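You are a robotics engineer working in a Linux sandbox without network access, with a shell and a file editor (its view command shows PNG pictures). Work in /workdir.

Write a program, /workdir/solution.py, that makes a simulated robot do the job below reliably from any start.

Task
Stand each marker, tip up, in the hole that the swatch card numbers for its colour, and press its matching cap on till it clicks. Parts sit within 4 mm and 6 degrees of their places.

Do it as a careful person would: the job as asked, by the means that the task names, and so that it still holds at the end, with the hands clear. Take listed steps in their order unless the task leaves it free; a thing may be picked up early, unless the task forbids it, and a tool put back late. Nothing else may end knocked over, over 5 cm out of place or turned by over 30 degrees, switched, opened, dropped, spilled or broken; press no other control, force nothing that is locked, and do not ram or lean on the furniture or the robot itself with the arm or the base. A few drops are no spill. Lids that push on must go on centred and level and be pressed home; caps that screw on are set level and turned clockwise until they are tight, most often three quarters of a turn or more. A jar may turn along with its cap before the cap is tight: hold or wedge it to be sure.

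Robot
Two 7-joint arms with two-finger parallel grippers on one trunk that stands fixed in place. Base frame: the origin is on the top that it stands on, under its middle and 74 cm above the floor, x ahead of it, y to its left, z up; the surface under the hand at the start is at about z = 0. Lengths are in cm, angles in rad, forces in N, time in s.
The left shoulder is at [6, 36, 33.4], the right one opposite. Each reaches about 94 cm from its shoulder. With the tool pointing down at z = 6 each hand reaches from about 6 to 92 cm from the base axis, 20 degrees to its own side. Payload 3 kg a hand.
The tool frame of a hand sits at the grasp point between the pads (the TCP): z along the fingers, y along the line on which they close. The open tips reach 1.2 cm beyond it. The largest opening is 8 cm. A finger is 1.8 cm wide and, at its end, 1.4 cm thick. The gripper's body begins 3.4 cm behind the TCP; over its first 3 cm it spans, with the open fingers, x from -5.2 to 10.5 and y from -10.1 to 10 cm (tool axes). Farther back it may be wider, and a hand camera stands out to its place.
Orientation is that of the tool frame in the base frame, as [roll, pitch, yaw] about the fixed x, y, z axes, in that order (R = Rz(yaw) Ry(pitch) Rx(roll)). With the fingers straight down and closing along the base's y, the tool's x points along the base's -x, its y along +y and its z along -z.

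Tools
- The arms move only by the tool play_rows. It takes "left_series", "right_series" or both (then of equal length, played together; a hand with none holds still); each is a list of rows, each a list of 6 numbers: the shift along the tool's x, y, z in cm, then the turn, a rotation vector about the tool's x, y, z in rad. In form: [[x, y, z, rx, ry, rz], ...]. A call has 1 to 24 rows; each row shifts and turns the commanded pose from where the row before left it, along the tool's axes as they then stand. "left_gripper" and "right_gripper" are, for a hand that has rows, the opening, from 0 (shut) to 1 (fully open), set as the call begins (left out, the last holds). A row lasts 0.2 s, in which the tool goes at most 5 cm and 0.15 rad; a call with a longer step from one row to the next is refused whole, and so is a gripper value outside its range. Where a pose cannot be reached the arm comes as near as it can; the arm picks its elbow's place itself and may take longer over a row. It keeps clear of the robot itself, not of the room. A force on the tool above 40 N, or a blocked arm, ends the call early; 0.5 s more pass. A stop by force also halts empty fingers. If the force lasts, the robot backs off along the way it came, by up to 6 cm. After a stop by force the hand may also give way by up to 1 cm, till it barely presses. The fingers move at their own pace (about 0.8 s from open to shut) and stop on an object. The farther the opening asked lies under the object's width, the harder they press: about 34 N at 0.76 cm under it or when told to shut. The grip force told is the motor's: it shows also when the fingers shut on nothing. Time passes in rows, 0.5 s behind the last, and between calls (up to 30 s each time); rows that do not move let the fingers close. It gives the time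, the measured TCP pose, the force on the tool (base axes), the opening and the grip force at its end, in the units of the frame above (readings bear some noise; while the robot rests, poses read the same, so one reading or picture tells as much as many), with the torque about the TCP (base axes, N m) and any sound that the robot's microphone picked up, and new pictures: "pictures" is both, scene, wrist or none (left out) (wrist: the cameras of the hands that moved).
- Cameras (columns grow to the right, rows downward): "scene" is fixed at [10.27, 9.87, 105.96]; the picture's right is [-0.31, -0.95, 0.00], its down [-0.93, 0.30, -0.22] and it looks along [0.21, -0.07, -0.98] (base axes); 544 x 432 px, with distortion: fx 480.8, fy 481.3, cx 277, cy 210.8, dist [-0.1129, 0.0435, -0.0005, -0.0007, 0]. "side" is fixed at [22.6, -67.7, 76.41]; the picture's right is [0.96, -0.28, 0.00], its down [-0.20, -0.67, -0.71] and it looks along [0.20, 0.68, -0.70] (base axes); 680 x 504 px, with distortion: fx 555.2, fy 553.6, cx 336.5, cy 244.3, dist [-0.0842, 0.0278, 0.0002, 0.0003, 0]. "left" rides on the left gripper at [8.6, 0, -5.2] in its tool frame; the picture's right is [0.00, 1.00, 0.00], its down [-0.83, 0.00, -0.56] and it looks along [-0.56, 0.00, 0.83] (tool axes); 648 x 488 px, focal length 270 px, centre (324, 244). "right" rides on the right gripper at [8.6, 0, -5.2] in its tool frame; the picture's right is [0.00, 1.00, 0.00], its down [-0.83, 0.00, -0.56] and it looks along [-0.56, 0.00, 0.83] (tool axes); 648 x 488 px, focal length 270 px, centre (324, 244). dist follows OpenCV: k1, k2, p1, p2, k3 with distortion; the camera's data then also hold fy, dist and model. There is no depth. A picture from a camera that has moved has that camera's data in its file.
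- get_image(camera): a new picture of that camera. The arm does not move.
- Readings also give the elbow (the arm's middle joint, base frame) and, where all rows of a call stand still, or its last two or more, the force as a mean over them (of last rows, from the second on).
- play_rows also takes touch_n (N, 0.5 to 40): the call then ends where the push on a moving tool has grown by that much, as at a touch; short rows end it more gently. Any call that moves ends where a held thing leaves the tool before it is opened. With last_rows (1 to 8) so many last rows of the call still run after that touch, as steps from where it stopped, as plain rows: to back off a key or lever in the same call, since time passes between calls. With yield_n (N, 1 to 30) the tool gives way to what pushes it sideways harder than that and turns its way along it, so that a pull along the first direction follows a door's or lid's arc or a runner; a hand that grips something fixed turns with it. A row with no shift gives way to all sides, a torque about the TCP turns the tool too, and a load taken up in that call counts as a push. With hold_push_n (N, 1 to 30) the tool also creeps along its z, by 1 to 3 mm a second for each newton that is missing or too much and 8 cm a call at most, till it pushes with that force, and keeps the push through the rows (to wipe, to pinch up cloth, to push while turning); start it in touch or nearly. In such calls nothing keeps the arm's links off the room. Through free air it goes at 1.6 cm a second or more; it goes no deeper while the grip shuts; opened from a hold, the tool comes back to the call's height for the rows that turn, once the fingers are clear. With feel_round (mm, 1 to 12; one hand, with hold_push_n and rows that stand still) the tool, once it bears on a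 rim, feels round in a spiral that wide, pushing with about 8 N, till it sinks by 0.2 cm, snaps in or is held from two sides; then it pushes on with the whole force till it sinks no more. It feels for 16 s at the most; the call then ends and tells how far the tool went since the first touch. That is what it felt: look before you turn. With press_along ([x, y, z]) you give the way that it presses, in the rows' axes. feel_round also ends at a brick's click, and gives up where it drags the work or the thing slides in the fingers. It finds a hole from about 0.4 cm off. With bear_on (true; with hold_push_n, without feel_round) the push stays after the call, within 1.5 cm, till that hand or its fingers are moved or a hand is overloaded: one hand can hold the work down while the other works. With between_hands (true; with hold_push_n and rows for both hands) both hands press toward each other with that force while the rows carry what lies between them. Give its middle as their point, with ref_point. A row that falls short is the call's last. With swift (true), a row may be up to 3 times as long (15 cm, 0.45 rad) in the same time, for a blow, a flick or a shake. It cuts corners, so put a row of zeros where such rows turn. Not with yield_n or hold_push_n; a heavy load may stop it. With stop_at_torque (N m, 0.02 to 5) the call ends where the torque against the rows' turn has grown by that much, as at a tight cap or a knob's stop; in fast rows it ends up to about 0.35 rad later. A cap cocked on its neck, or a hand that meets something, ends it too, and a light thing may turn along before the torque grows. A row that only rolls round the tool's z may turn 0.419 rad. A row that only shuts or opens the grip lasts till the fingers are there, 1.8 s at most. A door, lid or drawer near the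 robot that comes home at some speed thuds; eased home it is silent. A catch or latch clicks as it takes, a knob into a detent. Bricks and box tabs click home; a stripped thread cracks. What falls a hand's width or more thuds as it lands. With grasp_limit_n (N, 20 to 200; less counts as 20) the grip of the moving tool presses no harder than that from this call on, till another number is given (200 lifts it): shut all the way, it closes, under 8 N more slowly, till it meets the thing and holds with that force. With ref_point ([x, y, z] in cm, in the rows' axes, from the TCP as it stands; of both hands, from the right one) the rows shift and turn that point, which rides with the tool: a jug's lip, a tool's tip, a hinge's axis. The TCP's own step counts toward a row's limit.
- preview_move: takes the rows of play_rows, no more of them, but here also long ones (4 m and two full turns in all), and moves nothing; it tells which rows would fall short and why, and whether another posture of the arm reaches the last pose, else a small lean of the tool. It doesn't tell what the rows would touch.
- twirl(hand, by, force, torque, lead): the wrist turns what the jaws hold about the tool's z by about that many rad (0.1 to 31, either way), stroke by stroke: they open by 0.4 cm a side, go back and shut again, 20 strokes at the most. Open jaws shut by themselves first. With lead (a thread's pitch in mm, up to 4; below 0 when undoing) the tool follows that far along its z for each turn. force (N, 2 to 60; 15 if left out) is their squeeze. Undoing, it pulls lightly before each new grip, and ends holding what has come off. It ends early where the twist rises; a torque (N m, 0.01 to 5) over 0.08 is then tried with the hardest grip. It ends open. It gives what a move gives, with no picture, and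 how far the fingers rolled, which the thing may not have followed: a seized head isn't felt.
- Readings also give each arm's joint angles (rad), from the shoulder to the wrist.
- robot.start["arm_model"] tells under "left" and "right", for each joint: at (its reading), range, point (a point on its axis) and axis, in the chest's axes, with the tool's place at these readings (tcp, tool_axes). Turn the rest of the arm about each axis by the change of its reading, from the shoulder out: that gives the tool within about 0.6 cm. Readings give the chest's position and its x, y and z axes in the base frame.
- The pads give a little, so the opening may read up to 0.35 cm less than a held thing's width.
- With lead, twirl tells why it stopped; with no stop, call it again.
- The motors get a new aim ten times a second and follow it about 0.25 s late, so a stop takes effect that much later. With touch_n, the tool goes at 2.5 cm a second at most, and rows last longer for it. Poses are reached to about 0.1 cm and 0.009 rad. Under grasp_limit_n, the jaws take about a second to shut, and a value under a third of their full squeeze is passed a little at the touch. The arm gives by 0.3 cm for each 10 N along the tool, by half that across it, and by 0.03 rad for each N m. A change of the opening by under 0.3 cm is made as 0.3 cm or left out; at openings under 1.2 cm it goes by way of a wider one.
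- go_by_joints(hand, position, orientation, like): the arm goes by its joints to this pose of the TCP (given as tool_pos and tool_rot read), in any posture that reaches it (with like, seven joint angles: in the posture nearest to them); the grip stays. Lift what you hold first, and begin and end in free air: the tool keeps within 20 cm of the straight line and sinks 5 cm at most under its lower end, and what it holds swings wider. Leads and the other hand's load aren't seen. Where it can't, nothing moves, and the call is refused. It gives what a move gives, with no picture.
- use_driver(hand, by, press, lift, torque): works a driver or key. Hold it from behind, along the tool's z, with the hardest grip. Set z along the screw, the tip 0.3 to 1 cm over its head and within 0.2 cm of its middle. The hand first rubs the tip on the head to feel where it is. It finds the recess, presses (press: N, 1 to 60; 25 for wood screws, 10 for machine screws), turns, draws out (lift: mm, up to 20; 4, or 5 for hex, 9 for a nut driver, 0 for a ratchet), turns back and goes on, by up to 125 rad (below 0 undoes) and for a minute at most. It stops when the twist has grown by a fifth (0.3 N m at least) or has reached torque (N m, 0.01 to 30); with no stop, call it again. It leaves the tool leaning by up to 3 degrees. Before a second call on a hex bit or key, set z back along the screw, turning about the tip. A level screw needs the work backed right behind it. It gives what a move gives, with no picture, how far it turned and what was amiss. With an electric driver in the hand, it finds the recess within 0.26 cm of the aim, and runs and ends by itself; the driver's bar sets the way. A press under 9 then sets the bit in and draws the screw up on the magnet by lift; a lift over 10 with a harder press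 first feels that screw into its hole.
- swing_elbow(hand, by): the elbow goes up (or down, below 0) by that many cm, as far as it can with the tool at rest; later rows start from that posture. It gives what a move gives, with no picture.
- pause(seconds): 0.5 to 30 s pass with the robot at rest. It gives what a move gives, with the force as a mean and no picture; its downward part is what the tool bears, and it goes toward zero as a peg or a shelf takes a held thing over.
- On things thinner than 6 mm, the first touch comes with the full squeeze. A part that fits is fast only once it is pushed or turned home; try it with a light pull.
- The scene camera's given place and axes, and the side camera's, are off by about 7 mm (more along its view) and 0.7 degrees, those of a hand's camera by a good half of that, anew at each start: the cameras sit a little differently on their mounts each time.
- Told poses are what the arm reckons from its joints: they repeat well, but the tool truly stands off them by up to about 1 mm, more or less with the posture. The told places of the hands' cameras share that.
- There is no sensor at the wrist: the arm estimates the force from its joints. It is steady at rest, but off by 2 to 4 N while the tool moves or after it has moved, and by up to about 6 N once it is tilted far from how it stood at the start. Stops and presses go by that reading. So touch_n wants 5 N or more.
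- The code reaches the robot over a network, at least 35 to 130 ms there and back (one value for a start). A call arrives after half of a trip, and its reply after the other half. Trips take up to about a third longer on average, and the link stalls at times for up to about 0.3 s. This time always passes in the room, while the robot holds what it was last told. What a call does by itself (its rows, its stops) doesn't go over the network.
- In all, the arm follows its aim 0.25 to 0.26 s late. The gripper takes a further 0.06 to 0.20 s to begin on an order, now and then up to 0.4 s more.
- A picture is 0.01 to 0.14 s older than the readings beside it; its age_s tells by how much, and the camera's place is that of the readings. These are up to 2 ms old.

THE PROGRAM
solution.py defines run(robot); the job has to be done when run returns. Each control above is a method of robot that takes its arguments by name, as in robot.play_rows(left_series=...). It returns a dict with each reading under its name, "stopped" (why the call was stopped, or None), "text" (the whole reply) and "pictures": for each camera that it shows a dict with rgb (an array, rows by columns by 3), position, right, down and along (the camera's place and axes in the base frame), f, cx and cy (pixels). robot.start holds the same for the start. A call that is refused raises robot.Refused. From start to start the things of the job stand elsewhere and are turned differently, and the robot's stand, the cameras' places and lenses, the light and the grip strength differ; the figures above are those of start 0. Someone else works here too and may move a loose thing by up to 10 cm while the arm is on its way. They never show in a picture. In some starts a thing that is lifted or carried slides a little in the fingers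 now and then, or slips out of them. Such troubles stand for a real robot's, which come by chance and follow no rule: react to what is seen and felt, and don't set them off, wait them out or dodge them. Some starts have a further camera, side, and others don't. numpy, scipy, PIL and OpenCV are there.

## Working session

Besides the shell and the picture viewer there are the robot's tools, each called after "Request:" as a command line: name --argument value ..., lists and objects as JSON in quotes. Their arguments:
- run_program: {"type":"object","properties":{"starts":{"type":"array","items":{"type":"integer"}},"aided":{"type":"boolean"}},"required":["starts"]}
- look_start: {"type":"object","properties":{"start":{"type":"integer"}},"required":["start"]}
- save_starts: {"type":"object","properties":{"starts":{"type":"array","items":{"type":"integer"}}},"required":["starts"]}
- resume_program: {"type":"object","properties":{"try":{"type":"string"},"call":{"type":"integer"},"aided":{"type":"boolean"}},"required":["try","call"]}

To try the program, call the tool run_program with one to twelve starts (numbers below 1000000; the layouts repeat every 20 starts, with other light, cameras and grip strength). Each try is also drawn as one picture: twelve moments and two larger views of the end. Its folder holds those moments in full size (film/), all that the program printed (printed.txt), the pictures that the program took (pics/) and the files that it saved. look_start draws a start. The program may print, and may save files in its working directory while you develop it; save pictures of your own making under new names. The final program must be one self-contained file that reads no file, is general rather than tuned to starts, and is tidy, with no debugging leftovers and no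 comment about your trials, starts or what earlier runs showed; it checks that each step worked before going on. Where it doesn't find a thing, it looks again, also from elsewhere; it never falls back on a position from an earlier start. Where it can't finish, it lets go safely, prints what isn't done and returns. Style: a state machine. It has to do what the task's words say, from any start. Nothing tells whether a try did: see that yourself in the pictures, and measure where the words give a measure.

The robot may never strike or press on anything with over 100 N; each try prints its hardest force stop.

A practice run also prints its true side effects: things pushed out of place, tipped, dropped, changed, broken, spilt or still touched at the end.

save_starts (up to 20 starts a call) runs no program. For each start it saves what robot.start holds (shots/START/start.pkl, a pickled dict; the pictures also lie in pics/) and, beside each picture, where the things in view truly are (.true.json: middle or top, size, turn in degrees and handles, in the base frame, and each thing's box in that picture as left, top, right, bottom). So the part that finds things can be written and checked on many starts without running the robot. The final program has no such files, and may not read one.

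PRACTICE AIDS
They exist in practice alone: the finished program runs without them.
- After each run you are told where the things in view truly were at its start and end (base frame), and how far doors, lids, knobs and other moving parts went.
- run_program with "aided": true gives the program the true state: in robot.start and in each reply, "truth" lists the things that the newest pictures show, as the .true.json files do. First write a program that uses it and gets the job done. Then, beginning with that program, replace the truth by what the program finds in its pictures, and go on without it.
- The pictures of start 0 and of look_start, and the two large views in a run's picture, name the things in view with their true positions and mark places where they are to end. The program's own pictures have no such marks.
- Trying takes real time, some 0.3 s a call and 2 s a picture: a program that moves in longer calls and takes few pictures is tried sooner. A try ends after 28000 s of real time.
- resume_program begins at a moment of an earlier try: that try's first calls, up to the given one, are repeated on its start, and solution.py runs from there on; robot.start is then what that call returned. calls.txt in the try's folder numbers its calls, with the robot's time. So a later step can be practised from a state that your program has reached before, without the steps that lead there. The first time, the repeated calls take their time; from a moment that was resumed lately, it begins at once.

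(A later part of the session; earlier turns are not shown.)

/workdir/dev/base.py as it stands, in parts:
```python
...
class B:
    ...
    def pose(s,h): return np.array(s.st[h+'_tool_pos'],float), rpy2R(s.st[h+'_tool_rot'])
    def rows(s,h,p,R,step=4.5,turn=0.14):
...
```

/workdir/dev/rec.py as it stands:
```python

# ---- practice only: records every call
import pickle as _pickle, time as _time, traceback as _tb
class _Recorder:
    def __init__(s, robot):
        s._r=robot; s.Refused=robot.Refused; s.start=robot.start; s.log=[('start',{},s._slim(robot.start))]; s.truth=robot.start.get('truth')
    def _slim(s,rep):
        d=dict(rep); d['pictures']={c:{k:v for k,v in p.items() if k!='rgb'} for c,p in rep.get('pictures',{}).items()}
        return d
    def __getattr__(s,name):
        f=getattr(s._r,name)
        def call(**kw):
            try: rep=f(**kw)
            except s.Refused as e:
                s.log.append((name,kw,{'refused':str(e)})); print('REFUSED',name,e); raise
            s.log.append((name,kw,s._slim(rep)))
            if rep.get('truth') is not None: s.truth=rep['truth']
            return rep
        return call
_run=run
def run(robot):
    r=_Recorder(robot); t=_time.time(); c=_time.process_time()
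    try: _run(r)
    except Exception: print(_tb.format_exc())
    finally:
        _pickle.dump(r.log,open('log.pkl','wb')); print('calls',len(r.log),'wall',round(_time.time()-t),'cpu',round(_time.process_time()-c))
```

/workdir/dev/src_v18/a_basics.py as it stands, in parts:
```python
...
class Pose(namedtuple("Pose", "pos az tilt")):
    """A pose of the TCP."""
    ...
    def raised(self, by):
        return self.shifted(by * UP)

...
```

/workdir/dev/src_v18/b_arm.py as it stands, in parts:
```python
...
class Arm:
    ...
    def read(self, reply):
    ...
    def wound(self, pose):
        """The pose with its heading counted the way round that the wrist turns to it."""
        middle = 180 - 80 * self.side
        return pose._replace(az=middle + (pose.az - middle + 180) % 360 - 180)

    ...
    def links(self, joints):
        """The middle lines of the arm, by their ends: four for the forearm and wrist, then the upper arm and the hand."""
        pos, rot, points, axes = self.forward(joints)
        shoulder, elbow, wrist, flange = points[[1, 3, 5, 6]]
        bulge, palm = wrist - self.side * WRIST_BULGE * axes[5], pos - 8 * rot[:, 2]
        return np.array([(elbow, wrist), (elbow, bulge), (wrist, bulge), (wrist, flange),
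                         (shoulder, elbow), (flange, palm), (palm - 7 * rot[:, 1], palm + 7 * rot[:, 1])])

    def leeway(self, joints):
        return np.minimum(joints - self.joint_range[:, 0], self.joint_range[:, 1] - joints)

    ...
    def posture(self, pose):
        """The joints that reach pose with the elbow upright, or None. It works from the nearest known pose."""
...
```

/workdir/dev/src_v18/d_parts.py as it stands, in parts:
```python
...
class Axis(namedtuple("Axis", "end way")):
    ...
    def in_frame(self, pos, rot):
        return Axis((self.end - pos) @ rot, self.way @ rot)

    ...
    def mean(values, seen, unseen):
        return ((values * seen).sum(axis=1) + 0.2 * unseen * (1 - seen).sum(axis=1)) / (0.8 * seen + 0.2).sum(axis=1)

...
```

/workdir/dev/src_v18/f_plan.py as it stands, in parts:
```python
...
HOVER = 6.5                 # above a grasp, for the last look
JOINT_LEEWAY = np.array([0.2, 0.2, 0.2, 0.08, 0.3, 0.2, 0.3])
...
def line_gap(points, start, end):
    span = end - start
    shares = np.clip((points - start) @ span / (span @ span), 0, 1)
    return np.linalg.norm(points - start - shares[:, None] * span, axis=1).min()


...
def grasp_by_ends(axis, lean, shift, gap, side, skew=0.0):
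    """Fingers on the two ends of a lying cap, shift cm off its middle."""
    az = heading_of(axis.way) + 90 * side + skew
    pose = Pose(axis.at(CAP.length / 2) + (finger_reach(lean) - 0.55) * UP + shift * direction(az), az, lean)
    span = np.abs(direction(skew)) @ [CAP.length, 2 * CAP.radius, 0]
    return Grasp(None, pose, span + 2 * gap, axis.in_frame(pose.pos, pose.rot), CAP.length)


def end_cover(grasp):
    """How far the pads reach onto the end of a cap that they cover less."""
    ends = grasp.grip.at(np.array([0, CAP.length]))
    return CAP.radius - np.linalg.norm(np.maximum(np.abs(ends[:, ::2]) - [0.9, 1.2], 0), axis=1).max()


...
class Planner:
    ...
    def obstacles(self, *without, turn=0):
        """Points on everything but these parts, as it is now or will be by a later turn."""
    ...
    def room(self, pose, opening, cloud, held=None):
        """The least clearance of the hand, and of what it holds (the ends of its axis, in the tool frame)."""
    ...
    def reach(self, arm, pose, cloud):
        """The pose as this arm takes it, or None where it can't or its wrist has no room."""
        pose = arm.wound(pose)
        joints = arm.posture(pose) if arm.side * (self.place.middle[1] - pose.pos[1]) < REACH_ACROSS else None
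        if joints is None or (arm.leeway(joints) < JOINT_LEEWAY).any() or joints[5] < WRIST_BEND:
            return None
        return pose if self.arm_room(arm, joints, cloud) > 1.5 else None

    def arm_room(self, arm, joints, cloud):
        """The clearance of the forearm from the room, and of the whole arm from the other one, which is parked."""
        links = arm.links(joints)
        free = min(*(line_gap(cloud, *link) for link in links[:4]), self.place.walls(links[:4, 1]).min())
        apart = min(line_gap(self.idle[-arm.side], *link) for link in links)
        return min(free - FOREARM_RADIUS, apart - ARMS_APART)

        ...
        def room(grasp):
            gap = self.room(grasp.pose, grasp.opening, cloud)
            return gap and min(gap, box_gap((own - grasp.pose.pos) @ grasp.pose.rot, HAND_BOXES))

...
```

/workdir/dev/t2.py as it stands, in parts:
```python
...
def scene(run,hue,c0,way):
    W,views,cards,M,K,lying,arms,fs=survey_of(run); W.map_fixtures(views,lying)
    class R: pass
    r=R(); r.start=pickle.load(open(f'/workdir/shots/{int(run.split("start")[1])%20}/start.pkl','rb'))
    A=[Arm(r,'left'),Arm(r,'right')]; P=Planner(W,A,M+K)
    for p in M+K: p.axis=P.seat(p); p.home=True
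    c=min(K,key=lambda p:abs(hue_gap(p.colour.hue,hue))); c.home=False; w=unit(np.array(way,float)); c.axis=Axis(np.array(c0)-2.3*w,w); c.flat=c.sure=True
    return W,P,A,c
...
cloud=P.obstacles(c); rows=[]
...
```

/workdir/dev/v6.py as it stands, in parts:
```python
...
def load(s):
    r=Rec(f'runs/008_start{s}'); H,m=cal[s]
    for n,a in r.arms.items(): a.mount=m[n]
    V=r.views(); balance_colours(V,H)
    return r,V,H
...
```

Request:
run_program --starts '[97,90,92]' --aided true

```text
start 97: the program ran to its end; ended at 1345 s after 776 calls; force stops 0; side effects: none; picture: runs/018_start97/film.png
truly, at the start (base frame, cm): broad marker middle [31.6, 14.5, 2.5], turned 90.0 degrees; broad marker middle [31.7, -21.0, 2.5], turned 90.0 degrees; broad marker middle [31.7, -30.0, 2.5], turned 90.0 degrees; broad marker middle [31.6, 23.5, 2.5], turned 90.0 degrees; broad marker middle [31.7, -25.5, 2.5], turned 90.0 degrees; broad marker middle [31.6, 10.0, 2.5], turned 90.0 degrees; broad marker middle [31.7, -34.5, 2.5], turned 90.0 degrees; broad marker middle [31.6, 19.0, 2.5], turned 90.0 degrees; marker cap middle [50.4, -25.4, 1.8], turned 20.0 degrees; marker cap middle [45.7, 15.1, 1.8], turned -15.0 degrees; marker cap middle [48.6, 20.6, 1.8], turned 107.0 degrees; marker cap middle [49.3, -30.6, 1.8], turned -52.0 degrees; marker cap middle [33.8, 30.6, 1.3], turned 14.0 degrees; marker cap middle [51.7, 25.5, 1.8], turned -112.0 degrees; marker cap middle [51.4, -7.4, 1.8], turned 26.0 degrees; marker cap middle [47.4, 1.7, 1.8], turned 42.0 degrees
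truly, at the end (base frame, cm): broad marker middle [34.6, 1.7, 8.9], turned -90.0 degrees; broad marker middle [34.7, -3.1, 8.9], turned -90.0 degrees; broad marker middle [34.7, -7.9, 8.9], turned -90.0 degrees; broad marker middle [34.7, -12.7, 8.9], turned -90.0 degrees; broad marker middle [29.7, 1.7, 8.9], turned -90.0 degrees; broad marker middle [29.6, -3.1, 8.9], turned -90.0 degrees; broad marker middle [29.7, -7.8, 8.9], turned -90.0 degrees; broad marker middle [29.7, -12.7, 8.9], turned -90.0 degrees; marker cap middle [34.6, 1.7, 14.8], turned 15.0 degrees; marker cap middle [34.7, -3.1, 14.8], turned -113.0 degrees; marker cap middle [34.7, -7.9, 14.8], turned -17.0 degrees; marker cap middle [34.7, -12.7, 14.8], turned 15.0 degrees; marker cap middle [29.7, 1.7, 14.8], turned -135.0 degrees; marker cap middle [29.6, -3.1, 14.8], turned -8.0 degrees; marker cap middle [29.7, -7.8, 14.8], turned -109.0 degrees; marker cap middle [29.7, -12.7, 14.8], turned 47.0 degrees
calls 777 wall 2341 cpu 103

start 90: the program ran to its end; ended at 1288 s after 758 calls; force stops 1, the hardest at 43 N; side effects: none; picture: runs/018_start90/film.png
truly, at the start (base frame, cm): broad marker middle [26.6, 9.5, 2.5], turned 90.0 degrees; broad marker middle [26.6, -26.0, 2.5], turned 90.0 degrees; broad marker middle [26.6, -35.0, 2.5], turned 90.0 degrees; broad marker middle [26.6, 18.5, 2.5], turned 90.0 degrees; broad marker middle [26.6, -30.5, 2.5], turned 90.0 degrees; broad marker middle [26.6, 5.0, 2.5], turned 90.0 degrees; broad marker middle [26.6, -39.5, 2.5], turned 90.0 degrees; broad marker middle [26.6, 14.0, 2.5], turned 90.0 degrees; marker cap middle [42.7, -39.6, 1.8], turned 67.0 degrees; marker cap middle [30.3, 22.7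, 1.8], turned -14.0 degrees; marker cap middle [42.0, 10.6, 1.8], turned 64.0 degrees; marker cap middle [42.2, -34.0, 1.8], turned 126.0 degrees; marker cap middle [37.0, -8.2, 1.8], turned 7.0 degrees; marker cap middle [42.4, 5.1, 1.8], turned -92.0 degrees; marker cap middle [41.4, -19.5, 1.8], turned -58.0 degrees; marker cap middle [42.1, -15.3, 1.8], turned -49.0 degrees
truly, at the end (base frame, cm): broad marker middle [29.6, -3.4, 8.9], turned -90.0 degrees; broad marker middle [29.6, -8.1, 8.9], turned -90.0 degrees; broad marker middle [29.6, -12.9, 8.9], turned -90.0 degrees; broad marker middle [29.6, -17.7, 8.9], turned -90.0 degrees; broad marker middle [24.7, -3.3, 8.9], turned -90.0 degrees; broad marker middle [24.7, -8.1, 8.9], turned -90.0 degrees; broad marker middle [24.7, -12.9, 8.9], turned -90.0 degrees; broad marker middle [24.7, -17.7, 8.9], turned -92.0 degrees; marker cap middle [29.6, -3.4, 14.8], turned 10.0 degrees; marker cap middle [29.6, -8.1, 14.8], turned -15.0 degrees; marker cap middle [29.6, -12.9, 14.8], turned 70.0 degrees; marker cap middle [29.6, -17.7, 14.8], turned 69.0 degrees; marker cap middle [24.7, -3.4, 14.8], turned 105.0 degrees; marker cap middle [24.7, -8.1, 14.8], turned 58.0 degrees; marker cap middle [24.7, -12.9, 14.8], turned -74.0 degrees; marker cap middle [24.7, -17.7, 14.8], turned -6.0 degrees
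REFUSED go_by_joints it found no way there; nothing moved
calls 759 wall 2262 cpu 97

start 92: the program ran to its end; ended at 1374 s after 767 calls; force stops 0; side effects: none; picture: runs/018_start92/film.png
truly, at the start (base frame, cm): broad marker middle [31.6, 24.5, 2.5], turned 90.0 degrees; broad marker middle [31.7, -11.0, 2.5], turned 90.0 degrees; broad marker middle [31.7, -20.0, 2.5], turned 90.0 degrees; broad marker middle [31.6, 33.5, 2.5], turned 90.0 degrees; broad marker middle [31.7, -15.5, 2.5], turned 90.0 degrees; broad marker middle [31.6, 20.0, 2.5], turned 90.0 degrees; broad marker middle [31.7, -24.5, 2.5], turned 90.0 degrees; broad marker middle [31.6, 29.0, 2.5], turned 90.0 degrees; marker cap middle [49.5, -5.5, 1.8], turned -3.0 degrees; marker cap middle [50.2, 20.7, 1.8], turned 51.0 degrees; marker cap middle [37.4, -7.7, 1.8], turned -66.0 degrees; marker cap middle [51.0, -15.3, 1.8], turned -101.0 degrees; marker cap middle [44.8, 16.7, 1.8], turned -47.0 degrees; marker cap middle [42.8, 1.8, 1.8], turned -70.0 degrees; marker cap middle [44.3, -9.9, 1.8], turned -101.0 degrees; marker cap middle [48.7, -11.3, 1.8], turned -13.0 degrees
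truly, at the end (base frame, cm): broad marker middle [34.4, 11.6, 8.9], turned -89.0 degrees; broad marker middle [34.5, 6.9, 8.9], turned -90.0 degrees; broad marker middle [34.4, 2.0, 8.9], turned -90.0 degrees; broad marker middle [34.3, -2.7, 8.9], turned -90.0 degrees; broad marker middle [29.5, 11.7, 8.9], turned -90.0 degrees; broad marker middle [29.5, 6.9, 8.9], turned -91.0 degrees; broad marker middle [29.4, 2.1, 8.9], turned -90.0 degrees; broad marker middle [29.3, -2.8, 8.9], turned -90.0 degrees; marker cap middle [34.4, 11.6, 14.8], turned 4.0 degrees; marker cap middle [53.7, 22.3, 0.7], turned 0.0 degrees; marker cap middle [34.4, 2.0, 14.8], turned 75.0 degrees; marker cap middle [34.3, -2.7, 14.8], turned -146.0 degrees; marker cap middle [29.5, 11.7, 14.8], turned 45.0 degrees; marker cap middle [29.5, 6.9, 14.8], turned -75.0 degrees; marker cap middle [29.4, 2.1, 14.8], turned 15.0 degrees; marker cap middle [29.3, -2.8, 14.8], turned 17.0 degrees
Not done: the cap of hue 228 degrees is not in its place.
calls 768 wall 2501 cpu 129
```

```bash
cd /workdir; for s in 97 90 92; do echo "== $s"; grep -n "SETUP\|WEDGE\|PINCH\|INTERRUPTED\|PLAY FAILED\|SEARCH c\|PICK.*SEARCH\|TAMP\|  REVIEW\|touch left.*stopped" runs/018_start$s/trace.txt | cut -c1-165; done
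```

```text
== 97
2:  64    84     SETUP ['cred', 'cgreen'] ['corange', 'cblue', 'cviolet', 'cteal', 'cyellow'] cpink
63: 210   373     WEDGE cred (52.2,26.8,2.6 az67 t-15)
70: 228   404     WEDGED cred [ 5.21  2.11 -3.5 ]
71: 246   432 SEARCH cred -> CHOOSE sure True flat True at [37.36 -3.25  1.76] err [-0.14  0.05 -0.04] tilt 90/90 cpu 4
73: 246   432     PINCH cviolet (48.0,2.1,2.5 az212 t-8) way 80 st 2.2 cover 0.36
106: 303   529     PINCH corange (43.3,1.6,2.7 az250 t24) way 70 st 2.3 cover 0.40
138: 364   632 SEARCH cred -> CHOOSE sure True flat True at [ 43.59 -15.38   1.76] err [-0.01  0.02 -0.04] tilt 90/90 cpu 1
206: 496   862 PICK cpink -> SEARCH w 2.50  cpu 0
207: 505   872 SEARCH cpink -> CHOOSE sure True flat True at [45.67 -0.04  1.76] err [-0.03  0.06 -0.04] tilt 90/90 cpu 1
209: 505   872     WEDGE cgreen (48.2,21.9,2.7 az108 t-25)
216: 525   907     WEDGED cgreen [ 5.21  1.97 -3.5 ]
217: 550   942 SEARCH cgreen -> CHOOSE sure True flat True at [37.27 -3.43  1.76] err [-0.03  0.07 -0.04] tilt 90/90 cpu 5
241: 588  1013     PINCH cblue (46.3,14.9,2.5 az155 t-4) way 80 st 2.2 cover 0.40
251: 623  1084 SEARCH cblue -> CHOOSE sure True flat True at [44.35  4.08  1.76] err [-0.05  0.08 -0.04] tilt 90/90 cpu 0
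268: 644  1118     PINCH cteal (51.1,-27.3,2.8 az100 t48) way 0 st 0.1 cover -2.40
291: 684  1190     PINCH cyellow (47.6,-31.8,2.7 az207 t12) way 0 st 0.1 cover -2.95
== 90
2:  64    82     SETUP ['cyellow', 'cred'] ['cpink', 'cblue', 'cgreen', 'cviolet', 'cteal'] corange
63: 193   336     WEDGE cred (38.4,1.5,2.7 az90 t-15)
70: 212   365     WEDGED cred [ 5.32  5.25 -3.5 ]
71: 228   390 SEARCH cred -> CHOOSE sure True flat True at [32.36 -5.23  1.82] err [-0.04 -0.03  0.02] tilt 90/90 cpu 5
73: 228   390     PINCH cviolet (41.5,-14.9,2.6 az141 t12) way 80 st 2.2 cover 0.43
95: 275   464     feel 33 touch left [0.24 0.1  1.47] F [-1.5  0.1  5.5] click stopped in row 12 (right hand): the force on the tool passed its limit at 43 N (the re
100: 278   467     PINCH cpink (41.1,-19.2,2.5 az322 t-4) way 70 st 2.2 cover 0.39
110: 302   504 SEARCH cpink -> CHOOSE sure True flat True at [ 37.92 -16.48   1.82] err [-0.08  0.02  0.02] tilt 90/90 cpu 1
197: 470   798     PINCH cgreen (41.5,10.0,2.5 az54 t-4) way 80 st 2.4 cover 0.40
220: 514   872     PINCH cteal (44.5,-40.4,2.8 az166 t16) way 0 st 0.2 cover -2.55
243: 555   947     PINCH cblue (30.7,24.8,2.9 az86 t28) way 0 st 0.1 cover -2.83
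295: 651  1108     WEDGE cyellow (44.5,-36.8,2.7 az360 t-25)
302: 669  1136     WEDGED cyellow [ 5.22 -3.14 -3.5 ]
303: 698  1182 SEARCH cyellow -> CHOOSE sure True flat True at [ 32.37 -13.68   1.82] err [-0.03 -0.08  0.02] tilt 90/90 cpu 4
== 92
2:  64    89     SETUP ['cyellow', 'cpink'] ['cred', 'cviolet', 'cgreen', 'cteal', 'cblue'] corange
56: 187   350     PINCH cred (43.1,1.6,2.7 az133 t28) way 60 st 2.5 cover 0.36
66: 214   398 SEARCH cred -> CHOOSE sure True flat True at [43.45  1.69  1.75] err [-0.05 -0.01 -0.05] tilt 90/90 cpu 2
114: 290   532     PINCH cviolet (48.9,-11.3,2.6 az320 t20) way 70 st 2.3 cover 0.44
181: 417   764 PICK mblue -> SEARCH w 2.55  cpu 0
196: 450   824     PINCH cblue (49.9,20.6,2.7 az14 t28) way 60 st 2.5 cover 0.36
200: 462   851 PICK cblue -> SEARCH w 5.29  cpu 0
201: 469   862 SEARCH cblue -> CHOOSE sure True flat True at [53.8  22.27  0.65] err [ 0.1  -0.03 -0.05] tilt 90/90 cpu 1
255: 578  1042     PINCH cgreen (37.4,-8.0,2.7 az86 t36) way 70 st 2.2 cover 0.45
259: 583  1056     WEDGE cyellow (50.6,-16.5,2.7 az248 t-25)
263: 589  1068     WEDGE cyellow (50.1,-16.9,2.7 az248 t-25)
270: 604  1093     WEDGED cyellow [ 5.22 -2.88 -3.5 ]
271: 615  1113 SEARCH cyellow -> CHOOSE sure True flat True at [37.49  1.72  1.75] err [-0.01  0.02 -0.05] tilt 90/90 cpu 1
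307: 683  1231 SEARCH cyellow -> CHOOSE sure True flat True at [43.65 15.58  1.75] err [ 0.15 -0.02 -0.05] tilt 90/90 cpu 1
330: 729  1300 SEARCH cblue -> CHOOSE sure True flat True at [53.81 22.27  0.65] err [ 0.11 -0.03 -0.05] tilt 90/90 cpu 0
342: 740  1322 SEARCH cblue -> CHOOSE sure True flat True at [53.82 22.27  0.65] err [ 0.12 -0.03 -0.05] tilt 90/90 cpu 0
344: 744  1329 SEARCH cblue -> CHOOSE sure True flat True at [53.81 22.27  0.65] err [ 0.11 -0.03 -0.05] tilt 90/90 cpu 0
356: 755  1350 SEARCH cblue -> CHOOSE sure True flat True at [53.82 22.27  0.65] err [ 0.12 -0.03 -0.05] tilt 90/90 cpu 0
358: 759  1357 SEARCH cblue -> CHOOSE sure True flat True at [53.82 22.28  0.65] err [ 0.12 -0.02 -0.05] tilt 90/90 cpu 0
```

View /workdir/runs/018_start92/film.png

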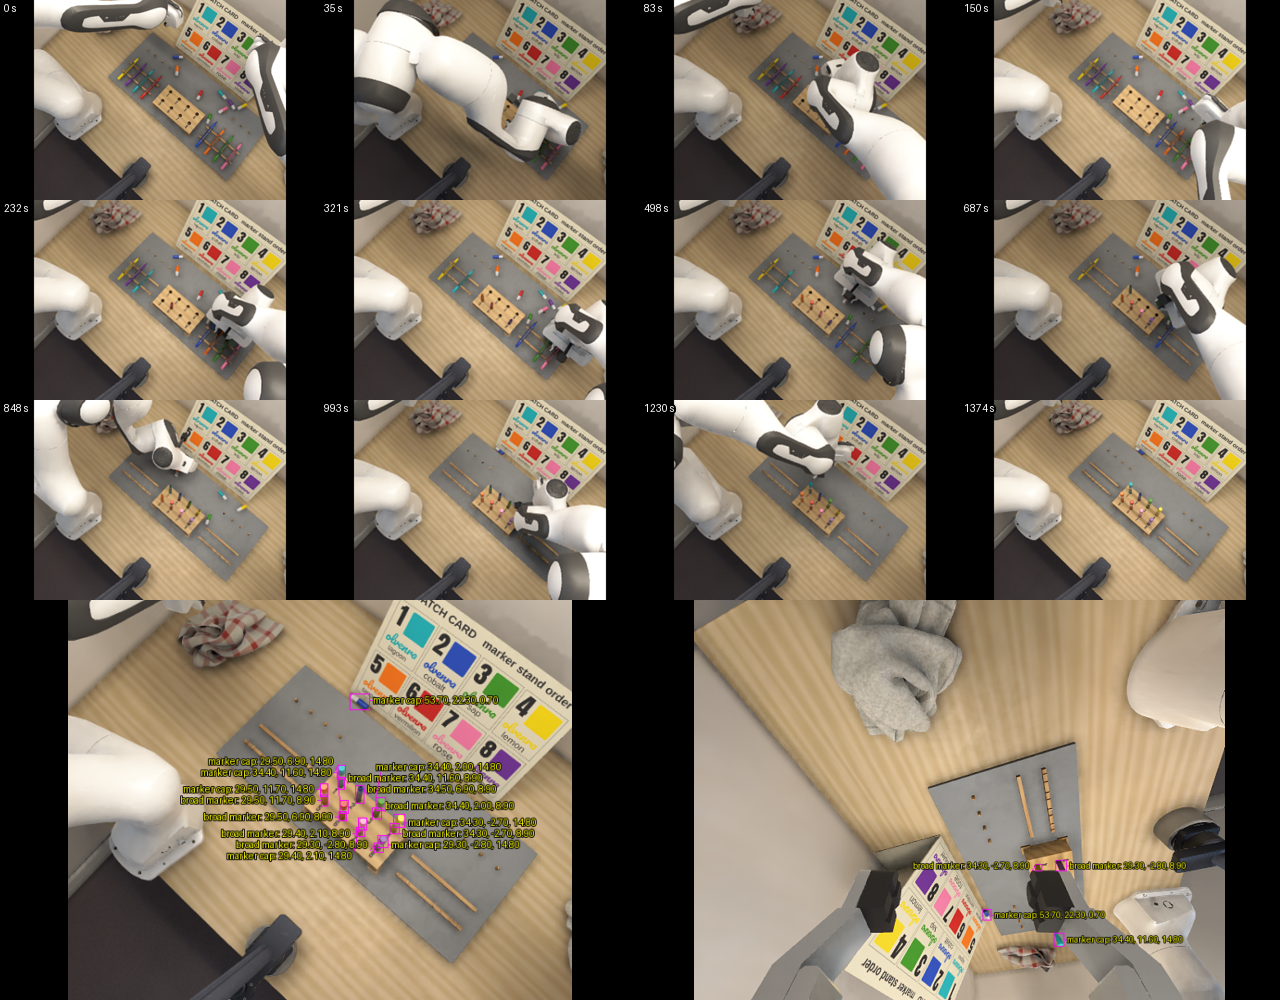

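```bash
cd /workdir && export OMP_NUM_THREADS=1 && sed -n 88,98p runs/018_start90/trace.txt | cut -c1-150; echo; sed -n 56,66p runs/018_start92/trace.txt | cut -c1-150; echo; python3 - <<'EOF'
import pickle,numpy as np
L=pickle.load(open('/workdir/runs/018_start92/log.pkl','rb')); last=None
for i,(n,k,r) in enumerate(L):
    T=[t for t in r.get('truth') or [] if t['name']=='broad marker' and abs(t['centre'][2]-8.9)<.15 and t['centre'][0]<32]
    if len(T)==4:
        m=round(float(np.mean([t['centre'][0] for t in T])),2)
        if last is None or abs(m-last)>0.09: print('call',i,'near row x',m); last=m
EOF
sed -n 263,275p runs/018_start92/trace.txt | cut -c1-140
cat > dev/t4.py <<'EOF'
exec(open('/workdir/dev/t2.py').read().split("W,P,A,c=scene")[0])
W,P,A,c=scene('018_start92',228,[53.8,22.27,0.65],[0,1,0]); cloud=P.obstacles(c); rows=[]
C=W.card; print('mat',W.mat,'z',W.mat_z,W.table_z,'card mid',C.middle,'up',C.up,'hw',C.half_width,'hh',C.half_height,'foot',C.middle-C.half_height*C.up)
near=cloud[(np.abs(cloud[:,1]-22.3)<0.5)&(cloud[:,0]>51)&(cloud[:,2]<4)]; print(near)
for lean in range(-40,69,4):
  for side in (1,-1):
    for lift in (0,.2,.4,.6):
      for shift in np.arange(-1.5,1.6,.125):
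        g=grasp_by_ends(c.axis,lean,shift,0.3,side); p=g.pose.raised(lift); g=g._replace(pose=p,grip=c.axis.in_frame(p.pos,p.rot))
        if end_cover(g)>0.3:
            low=P.room(g.pose,g.opening,cloud[cloud[:,2]<2.3]); high=P.room(g.pose,g.opening,cloud[cloud[:,2]>=2.3])
            rows.append((min(low,high)+.01*max(low,high),lean,round(g.pose.az),shift,lift,end_cover(g),low,high,g))
rows.sort(key=lambda r:-r[0]); seen=set()
for m,lean,az,shift,lift,cov,low,high,g in rows:
    if (lean,az) in seen: continue
    seen.add((lean,az)); print(lean,az,shift,lift,'cover %.2f low %.2f high %.2f'%(cov,low,high),[[bool(P.reach(a,g.pose.raised(z),cloud)) for z in (0,HOVER)] for a in A])
    if len(seen)>11: break
EOF
python3 dev/t4.py; ls runs/018_start92/pics | grep png | awk -F_ '$1>490 && $1<520' | tr '\n' ' '
```

```text
 266   451 CARRY cviolet -> PRESS w 1.27  cpu 0
 268   452     fit_held cviolet sup 0.85 dend [0.04 0.   0.02] dang 0.3 err [-0.01 -0.03 -0.04] tilt 0/0
 270   454     fit_held cviolet sup 0.77 dend [0.01 0.01 0.  ] dang 0.2 err [-0.07 -0.03  0.05] tilt 0/0
 270   454     fit_standing mviolet sup 0.52 end [ 24.66 -17.73   1.75] top [ 24.63 -17.69  16.05] err [-0.05 -0.01  0.  ] tilt 0/0
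 272   458     feel 6.0 free left [ 0.04  0.07 -0.04] F [-0.4 -0.5  0.5]  
 273   459     feel 6.0 free left [ 0.    0.03 -0.03] F [-1.4  0.   0. ]  
 274   461     feel 20 touch left [0.07 0.04 1.63] F [-1.2  0.1  4.6]  
 275   464     feel 33 touch left [0.24 0.1  1.47] F [-1.5  0.1  5.5] click stopped in row 12 (right hand): the force on the tool passed its limit at 
 277   467 PRESS cviolet -> CONFIRM w 2.27 click cpu 0
 278   467     fit_standing cviolet sup 1.00 end [ 24.74 -17.67  12.52] top [ 24.77 -17.67  17.12] err [0.06 0.03 0.02] tilt 0/0
 278   467 CONFIRM cviolet -> CHOOSE  cpu 0

 187   350     PINCH cred (43.1,1.6,2.7 az133 t28) way 60 st 2.5 cover 0.36
 193   365     fit_resting cred sup 1.00 moved [-0.04 -0.17  0.  ] like 1.00 err [ 0.04 -0.04 -0.05] tilt 90/90
 193   365 APPROACH cred -> PICK  cpu 0
 195   369     feel 6.0 free left [ 0.02  0.1  -0.04] F [ 0.1 -0.3 -1.2]  
 197   372 PICK cred -> LAY_DOWN w 4.48  cpu 0
 202   380     feel 6.0 free left [ 0.03 -0.08  0.03] F [ 0.6  1.3 -0.1]  
 204   383 LAY_DOWN cred -> CHOOSE w 5.59  cpu 0
 204   383 CHOOSE cred -> APPROACH right (44.4,0.8,2.7 az180 t38) open 2.5 st 3.3  cpu 2
 209   391     fit_resting cred sup 0.28 moved [ 0.14  0.5  -0.  ] like 0.78 err [ 0.12 -0.65 -0.05] tilt 90/90
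 209   391 APPROACH cred -> SEARCH  cpu 0
 214   398 SEARCH cred -> CHOOSE sure True flat True at [43.45  1.69  1.75] err [-0.05 -0.01 -0.05] tilt 90/90 cpu 2

call 184 near row x 29.67
call 241 near row x 29.48
 589  1068     WEDGE cyellow (50.1,-16.9,2.7 az248 t-25)
 591  1070     fit_resting cyellow sup 0.84 moved [0.   0.03 0.  ] like 0.94 err [ 0.04  0.   -0.05] tilt 90/90
 591  1070 APPROACH cyellow -> PICK  cpu 0
 593  1075     feel 6.0 free left [-0.01  0.02  0.14] F [ 2.2 -0.1 -0.1]  
 595  1078 PICK cyellow -> LAY_DOWN w 4.51  cpu 0
 601  1089     feel 6.0 free left [-0.01  0.06 -0.04] F [ 0.3  0.1 -0.7]  
 602  1090     feel 6.0 free left [0.05 0.06 0.08] F [1.1 0.3 0.6]  
 604  1093     WEDGED cyellow [ 5.22 -2.88 -3.5 ]
 615  1113 SEARCH cyellow -> CHOOSE sure True flat True at [37.49  1.72  1.75] err [-0.01  0.02 -0.05] tilt 90/90 cpu 1
 615  1113 CHOOSE cgreen -> APPROACH right (37.9,-7.4,2.9 az162 t32) open 4.2 st 3.2 RELAY cpu 5
 619  1122     fit_resting cgreen sup 0.98 moved [ 0.08 -0.06  0.  ] like 0.95 err [-0.02 -0.02 -0.05] tilt 90/90
 619  1122 APPROACH cgreen -> PICK  cpu 0
 621  1126     feel 6.0 free left [-0.05  0.02 -0.04] F [-0.7  0.6  0.5]  
mat [[ 22.98 -29.17]
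 [ 52.48  38.58]] z 1.0503188889646289 -0.049681111035371206 card mid [62.42  4.91 14.29] up [0.5  0.   0.87] hw 21.457866751722214 hh 16.348992948895766 foot [54.3   4.86  0.09]
[[52.51 22.33  0.95]
 [52.51 21.83  0.95]
 [54.03 22.46  0.6 ]
 [54.43 22.47  1.29]
 [54.83 22.47  1.99]
 [55.22 22.47  2.68]
 [55.62 22.47  3.37]]
40 0 -0.625 0.6 cover 0.31 low 0.21 high 0.96 [[False, True], [False, False]]
44 0 -0.75 0.4 cover 0.42 low 0.21 high 0.39 [[False, False], [False, False]]
36 0 -0.5 0.6 cover 0.35 low 0.19 high 0.92 [[False, True], [False, False]]
32 0 -0.5 0.6 cover 0.33 low 0.15 high 0.28 [[True, False], [False, False]]
-24 180 0.5 0.6 cover 0.32 low 0.05 high 0.66 [[False, False], [False, True]]
-20 180 0.5 0.6 cover 0.33 low 0.00 high 1.08 [[False, False], [False, True]]
-16 180 0.375 0.4 cover 0.59 low 0.00 high 0.55 [[False, False], [False, True]]
28 180 0.375 0.6 cover 0.55 low 0.32 high 0.00 [[False, False], [False, False]]
-28 0 -0.375 0.6 cover 0.55 low 0.32 high 0.00 [[False, False], [False, False]]
-24 0 -0.375 0.6 cover 0.64 low 0.27 high 0.00 [[False, False], [False, False]]
24 180 0.375 0.6 cover 0.64 low 0.27 high 0.00 [[False, False], [False, False]]
-20 0 -0.375 0.6 cover 0.63 low 0.18 high 0.00 [[False, False], [False, False]]
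494_right.png 496_right.png 501_right.png 508_left.png 519_left.png 
```

```bash
cd /workdir && export OMP_NUM_THREADS=1 && sed -n 67,84p runs/018_start92/trace.txt | cut -c1-160; python3 - <<'EOF'
import pickle,numpy as np
L=pickle.load(open('/workdir/runs/018_start92/log.pkl','rb'))
for i in range(170,250):
    n,k,r=L[i]; T=[t['centre'][:2] for t in r.get('truth') or [] if t['name']=='broad marker' and abs(t['centre'][2]-8.9)<.15]
    F=max(np.linalg.norm(r.get(a+'_contact_force',[0,0,0])) for a in('left','right'))
    if n=='get_image' or F>5.5 or r.get('heard'): print(i,n,round(F,1),r.get('heard'),T if n=='get_image' else '')
EOF
cat > dev/t5.py <<'EOF'
exec(open('/workdir/dev/t2.py').read().split("W,P,A,c=scene")[0])
W,P,A,c=scene('018_start92',228,[53.8,22.27,0.65],[0,1,0]); cloud=P.obstacles(c)
for az,lean in ((180,-12),(180,-16),(180,-20),(180,-24),(180,-28),(0,32),(0,36),(0,40),(0,44)):
    why=[]
    for a in A:
        j=a.posture(a.wound(Pose(np.array([53.4,22.3,1.9]),az,lean)))
        if j is None: why.append('none'); continue
        l=a.links(j); why.append('lee%.2f b%.2f room%.1f cloud %s'%((a.leeway(j)-JOINT_LEEWAY).min(),j[5],P.arm_room(a,j,cloud),np.round([line_gap(cloud,*x)-5.5 for x in l[:4]],1)))
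    print(az,lean,why)
EOF
python3 dev/t5.py
```

```text
 214   398 CHOOSE cred -> APPROACH right (44.5,1.7,2.7 az179 t38) open 2.5 st 3.3  cpu 2
 217   405     fit_resting cred sup 1.00 moved [0.03 0.   0.  ] like 1.00 err [-0.01 -0.01 -0.05] tilt 90/90
 217   405 APPROACH cred -> PICK  cpu 0
 219   409     feel 6.0 free left [-0.04 -0.02  0.02] F [ 0.  -0.7 -0.4]  
 221   412 PICK cred -> CARRY w 1.29  cpu 0
 224   421 CARRY cred -> PRESS w 1.29  cpu 0
 226   422     fit_held cred sup 0.92 dend [0.07 0.15 0.02] dang 0.7 err [ 0.02 -0.15 -0.11] tilt 1/0
 228   424     fit_held cred sup 0.92 dend [0.07 0.02 0.03] dang 0.2 err [-0.02  0.04 -0.06] tilt 0/0
 228   424     fit_standing mred sup 0.97 end [29.74  6.9   1.68] top [29.62  6.92 15.98] err [-0.02  0.01 -0.07] tilt 1/0
 230   428     feel 6.0 free left [ 0.07 -0.01  0.  ] F [0.  0.  0.4]  
 231   429     feel 6.0 free left [ 0.03 -0.01  0.02] F [ 1.2 -1.  -1.7]  
 232   432     feel 20 touch left [0.06 0.08 1.48] F [ 1.  -0.9  1.7] click 
 234   435 PRESS cred -> CONFIRM w 2.29 click cpu 0
 235   435     fit_standing cred sup 0.94 end [29.78  6.91 12.44] top [29.79  6.91 17.04] err [ 0.08  0.01 -0.06] tilt 0/0
 235   435 CONFIRM cred -> CHOOSE  cpu 0
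 235   435 CHOOSE cpink -> APPROACH right (43.4,-9.6,2.6 az306 t-15) open 4.2 st 1.2 RELAY cpu 2
 238   443     fit_resting cpink sup 0.94 moved [-0.02 -0.02  0.  ] like 0.66 err [ 0.04 -0.04 -0.04] tilt 90/90
 238   443 APPROACH cpink -> PICK  cpu 0
180 get_image 0.0 None [[29.7, 11.8], [29.7, 6.9], [29.6, -2.7]]
182 get_image 0.0 None [[29.7, 11.8], [29.7, 6.9], [29.6, -2.7]]
187 get_image 0.0 None [[29.7, 11.8], [29.7, 6.9], [29.7, 2.1], [29.6, -2.7]]
193 get_image 0.0 None [[29.7, 11.8], [29.7, 6.9], [29.7, 2.1], [29.6, -2.7]]
209 get_image 0.0 None [[29.7, 11.8], [29.7, 6.9], [29.7, 2.1], [29.6, -2.7]]
212 get_image 0.0 None [[29.7, 11.8], [29.7, 6.9], [29.7, 2.1], [29.6, -2.7]]
214 get_image 0.0 None [[29.7, 11.8], [29.7, 6.9], [29.7, 2.1], [29.6, -2.7]]
217 get_image 0.0 None [[29.7, 11.8], [29.7, 6.9], [29.7, 2.1], [29.6, -2.7]]
226 get_image 0.0 None [[29.7, 11.8], [29.7, 6.9], [29.7, 2.1], [29.6, -2.7]]
228 get_image 0.0 None [[29.7, 11.8], [29.7, 6.9], [29.7, 2.1], [29.6, -2.7]]
232 play_rows 2.2 snap 
235 get_image 0.0 None [[29.7, 11.8], [29.7, 6.9], [29.7, 2.1], [29.6, -2.7]]
238 get_image 0.0 None [[29.7, 11.8], [29.7, 6.9], [29.7, 2.1], [29.6, -2.7]]
241 play_rows 10.9 None 
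180 -12 ['none', 'lee0.51 b0.66 room0.7 cloud [4.7 0.7 1.6 2.4]']
180 -16 ['lee0.23 b0.03 room2.9 cloud [11.3 12.3 11.3  2.9]', 'lee0.52 b0.61 room-0.7 cloud [ 4.1 -0.7  0.1  2.9]']
180 -20 ['lee-0.19 b0.05 room3.3 cloud [ 9.8 12.3  9.8  3.3]', 'lee0.45 b0.58 room-2.0 cloud [ 3.7 -2.  -1.3  3.3]']
180 -24 ['none', 'lee0.32 b0.55 room-3.1 cloud [ 3.3 -3.1 -2.5  3.8]']
180 -28 ['none', 'lee0.20 b0.55 room-3.9 cloud [ 3.  -3.9 -3.3  3.6]']
0 32 ['lee0.03 b0.22 room3.5 cloud [10.1 12.5 10.1  3.5]', 'lee0.54 b0.55 room-4.3 cloud [ 2.7 -4.3 -3.6  3.3]']
0 36 ['lee-0.05 b0.30 room2.9 cloud [11.1 12.8 11.1  2.9]', 'lee0.54 b0.57 room-4.1 cloud [ 2.3 -4.1 -3.8  2.9]']
0 40 ['lee-0.10 b0.40 room2.3 cloud [12.1 13.4 12.1  2.3]', 'lee0.54 b0.59 room-3.9 cloud [ 1.8 -3.9 -3.7  2.3]']
0 44 ['lee-0.14 b0.50 room1.8 cloud [10.9 14.1 10.9  1.8]', 'lee0.54 b0.63 room-3.8 cloud [ 1.3 -3.8 -3.7  1.7]']
```

```bash
cd /workdir && ls && ls dev src && cat dev/build.sh && grep -n "range(-30, 31, 10)" -r src
```

```text
dev
pics
runs
shots
solution.py
src
start0
dev:
b1.py
b10.py
b11.py
b12.py
b13.py
b2.py
b3.py
b4.py
b5.py
b6.py
b7.py
b8.py
b9.py
base.py
bench.py
build.sh
cache
cal8.pkl
cal_009_start20.pkl
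cal_009_start22.pkl
cal_009_start23.pkl
cal_009_start24.pkl
cal_010_start20.pkl
cal_010_start26.pkl
cal_010_start39.pkl
cal_011_start21.pkl
cal_011_start27.pkl
cal_011_start29.pkl
cal_011_start31.pkl
cal_011_start32.pkl
cal_011_start34.pkl
cal_011_start35.pkl
cal_011_start37.pkl
cal_011_start38.pkl
cal_011_start43.pkl
cal_011_start48.pkl
cal_011_start56.pkl
cal_012_start18.pkl
cal_012_start2.pkl
cal_012_start25.pkl
cal_012_start4.pkl
cal_012_start6.pkl
cal_012_start9.pkl
e0.npy
e1.py
e2.py
e3.py
e4.py
e5.py
faults.py
h1.pkl
h2.pkl
h3.pkl
h4.pkl
h5.pkl
h6.pkl
job_009_start22.pkl
job_011_start31.pkl
job_011_start35.pkl
job_011_start56.pkl
kin.py
lib.py
m1.png
m2.png
m_held.png
m_slid.png
m_stand.png
mont.py
nopegs.py
o1.py
o1.txt
o2.py
o2.txt
o3.py
o3.txt
o4.txt
o5a.txt
o5b.txt
o6a.txt
o6b.txt
odd.py
p1.py
p2.py
p3.py
p4.py
p5.py
p5_c1.txt
p5_c2.txt
p6.py
p6_c1.txt
p6_c2.txt
p7.py
p7a.txt
p7b.txt
p8.py
p8a.txt
p8b.txt
p9.py
q1.py
q2.py
q3.py
q4.py
q5.py
q6.py
q7.py
rec.py
replay.py
s1.py
s1a.txt
s1b.txt
s2.py
s3.py
s4.py
s5.py
s6.py
s7.py
scenes0.png
scenes12.png
scenes18.png
scenes6.png
seq.py
show.py
solution_run013.py
solution_run015.py
src_v10
src_v11
src_v12b
src_v13
src_v14
src_v15
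src_v18
src_v9
story.py
t1.py
t2.py
t3.py
t4.py
t5.py
t6.py
trace.py
v1.py
v2.py
v3.py
v4.py
v5.py
v6.py
v7.py
wedge.py

src:
a_basics.py
b_arm.py
c_view.py
d_parts.py
e_scene.py
f_plan.py
g_find.py
h_job.py
#!/bin/bash
cd /workdir; cat src/[a-z]_*.py > solution.py
if [ "$1" = dev ]; then cat dev/rec.py dev/trace.py >> solution.py; fi
python3 -c "import ast;ast.parse(open('solution.py').read())" && wc -l solution.py
src/f_plan.py:175:                      skew={skew: abs(skew) / 50 for skew in range(-30, 31, 10)})
```

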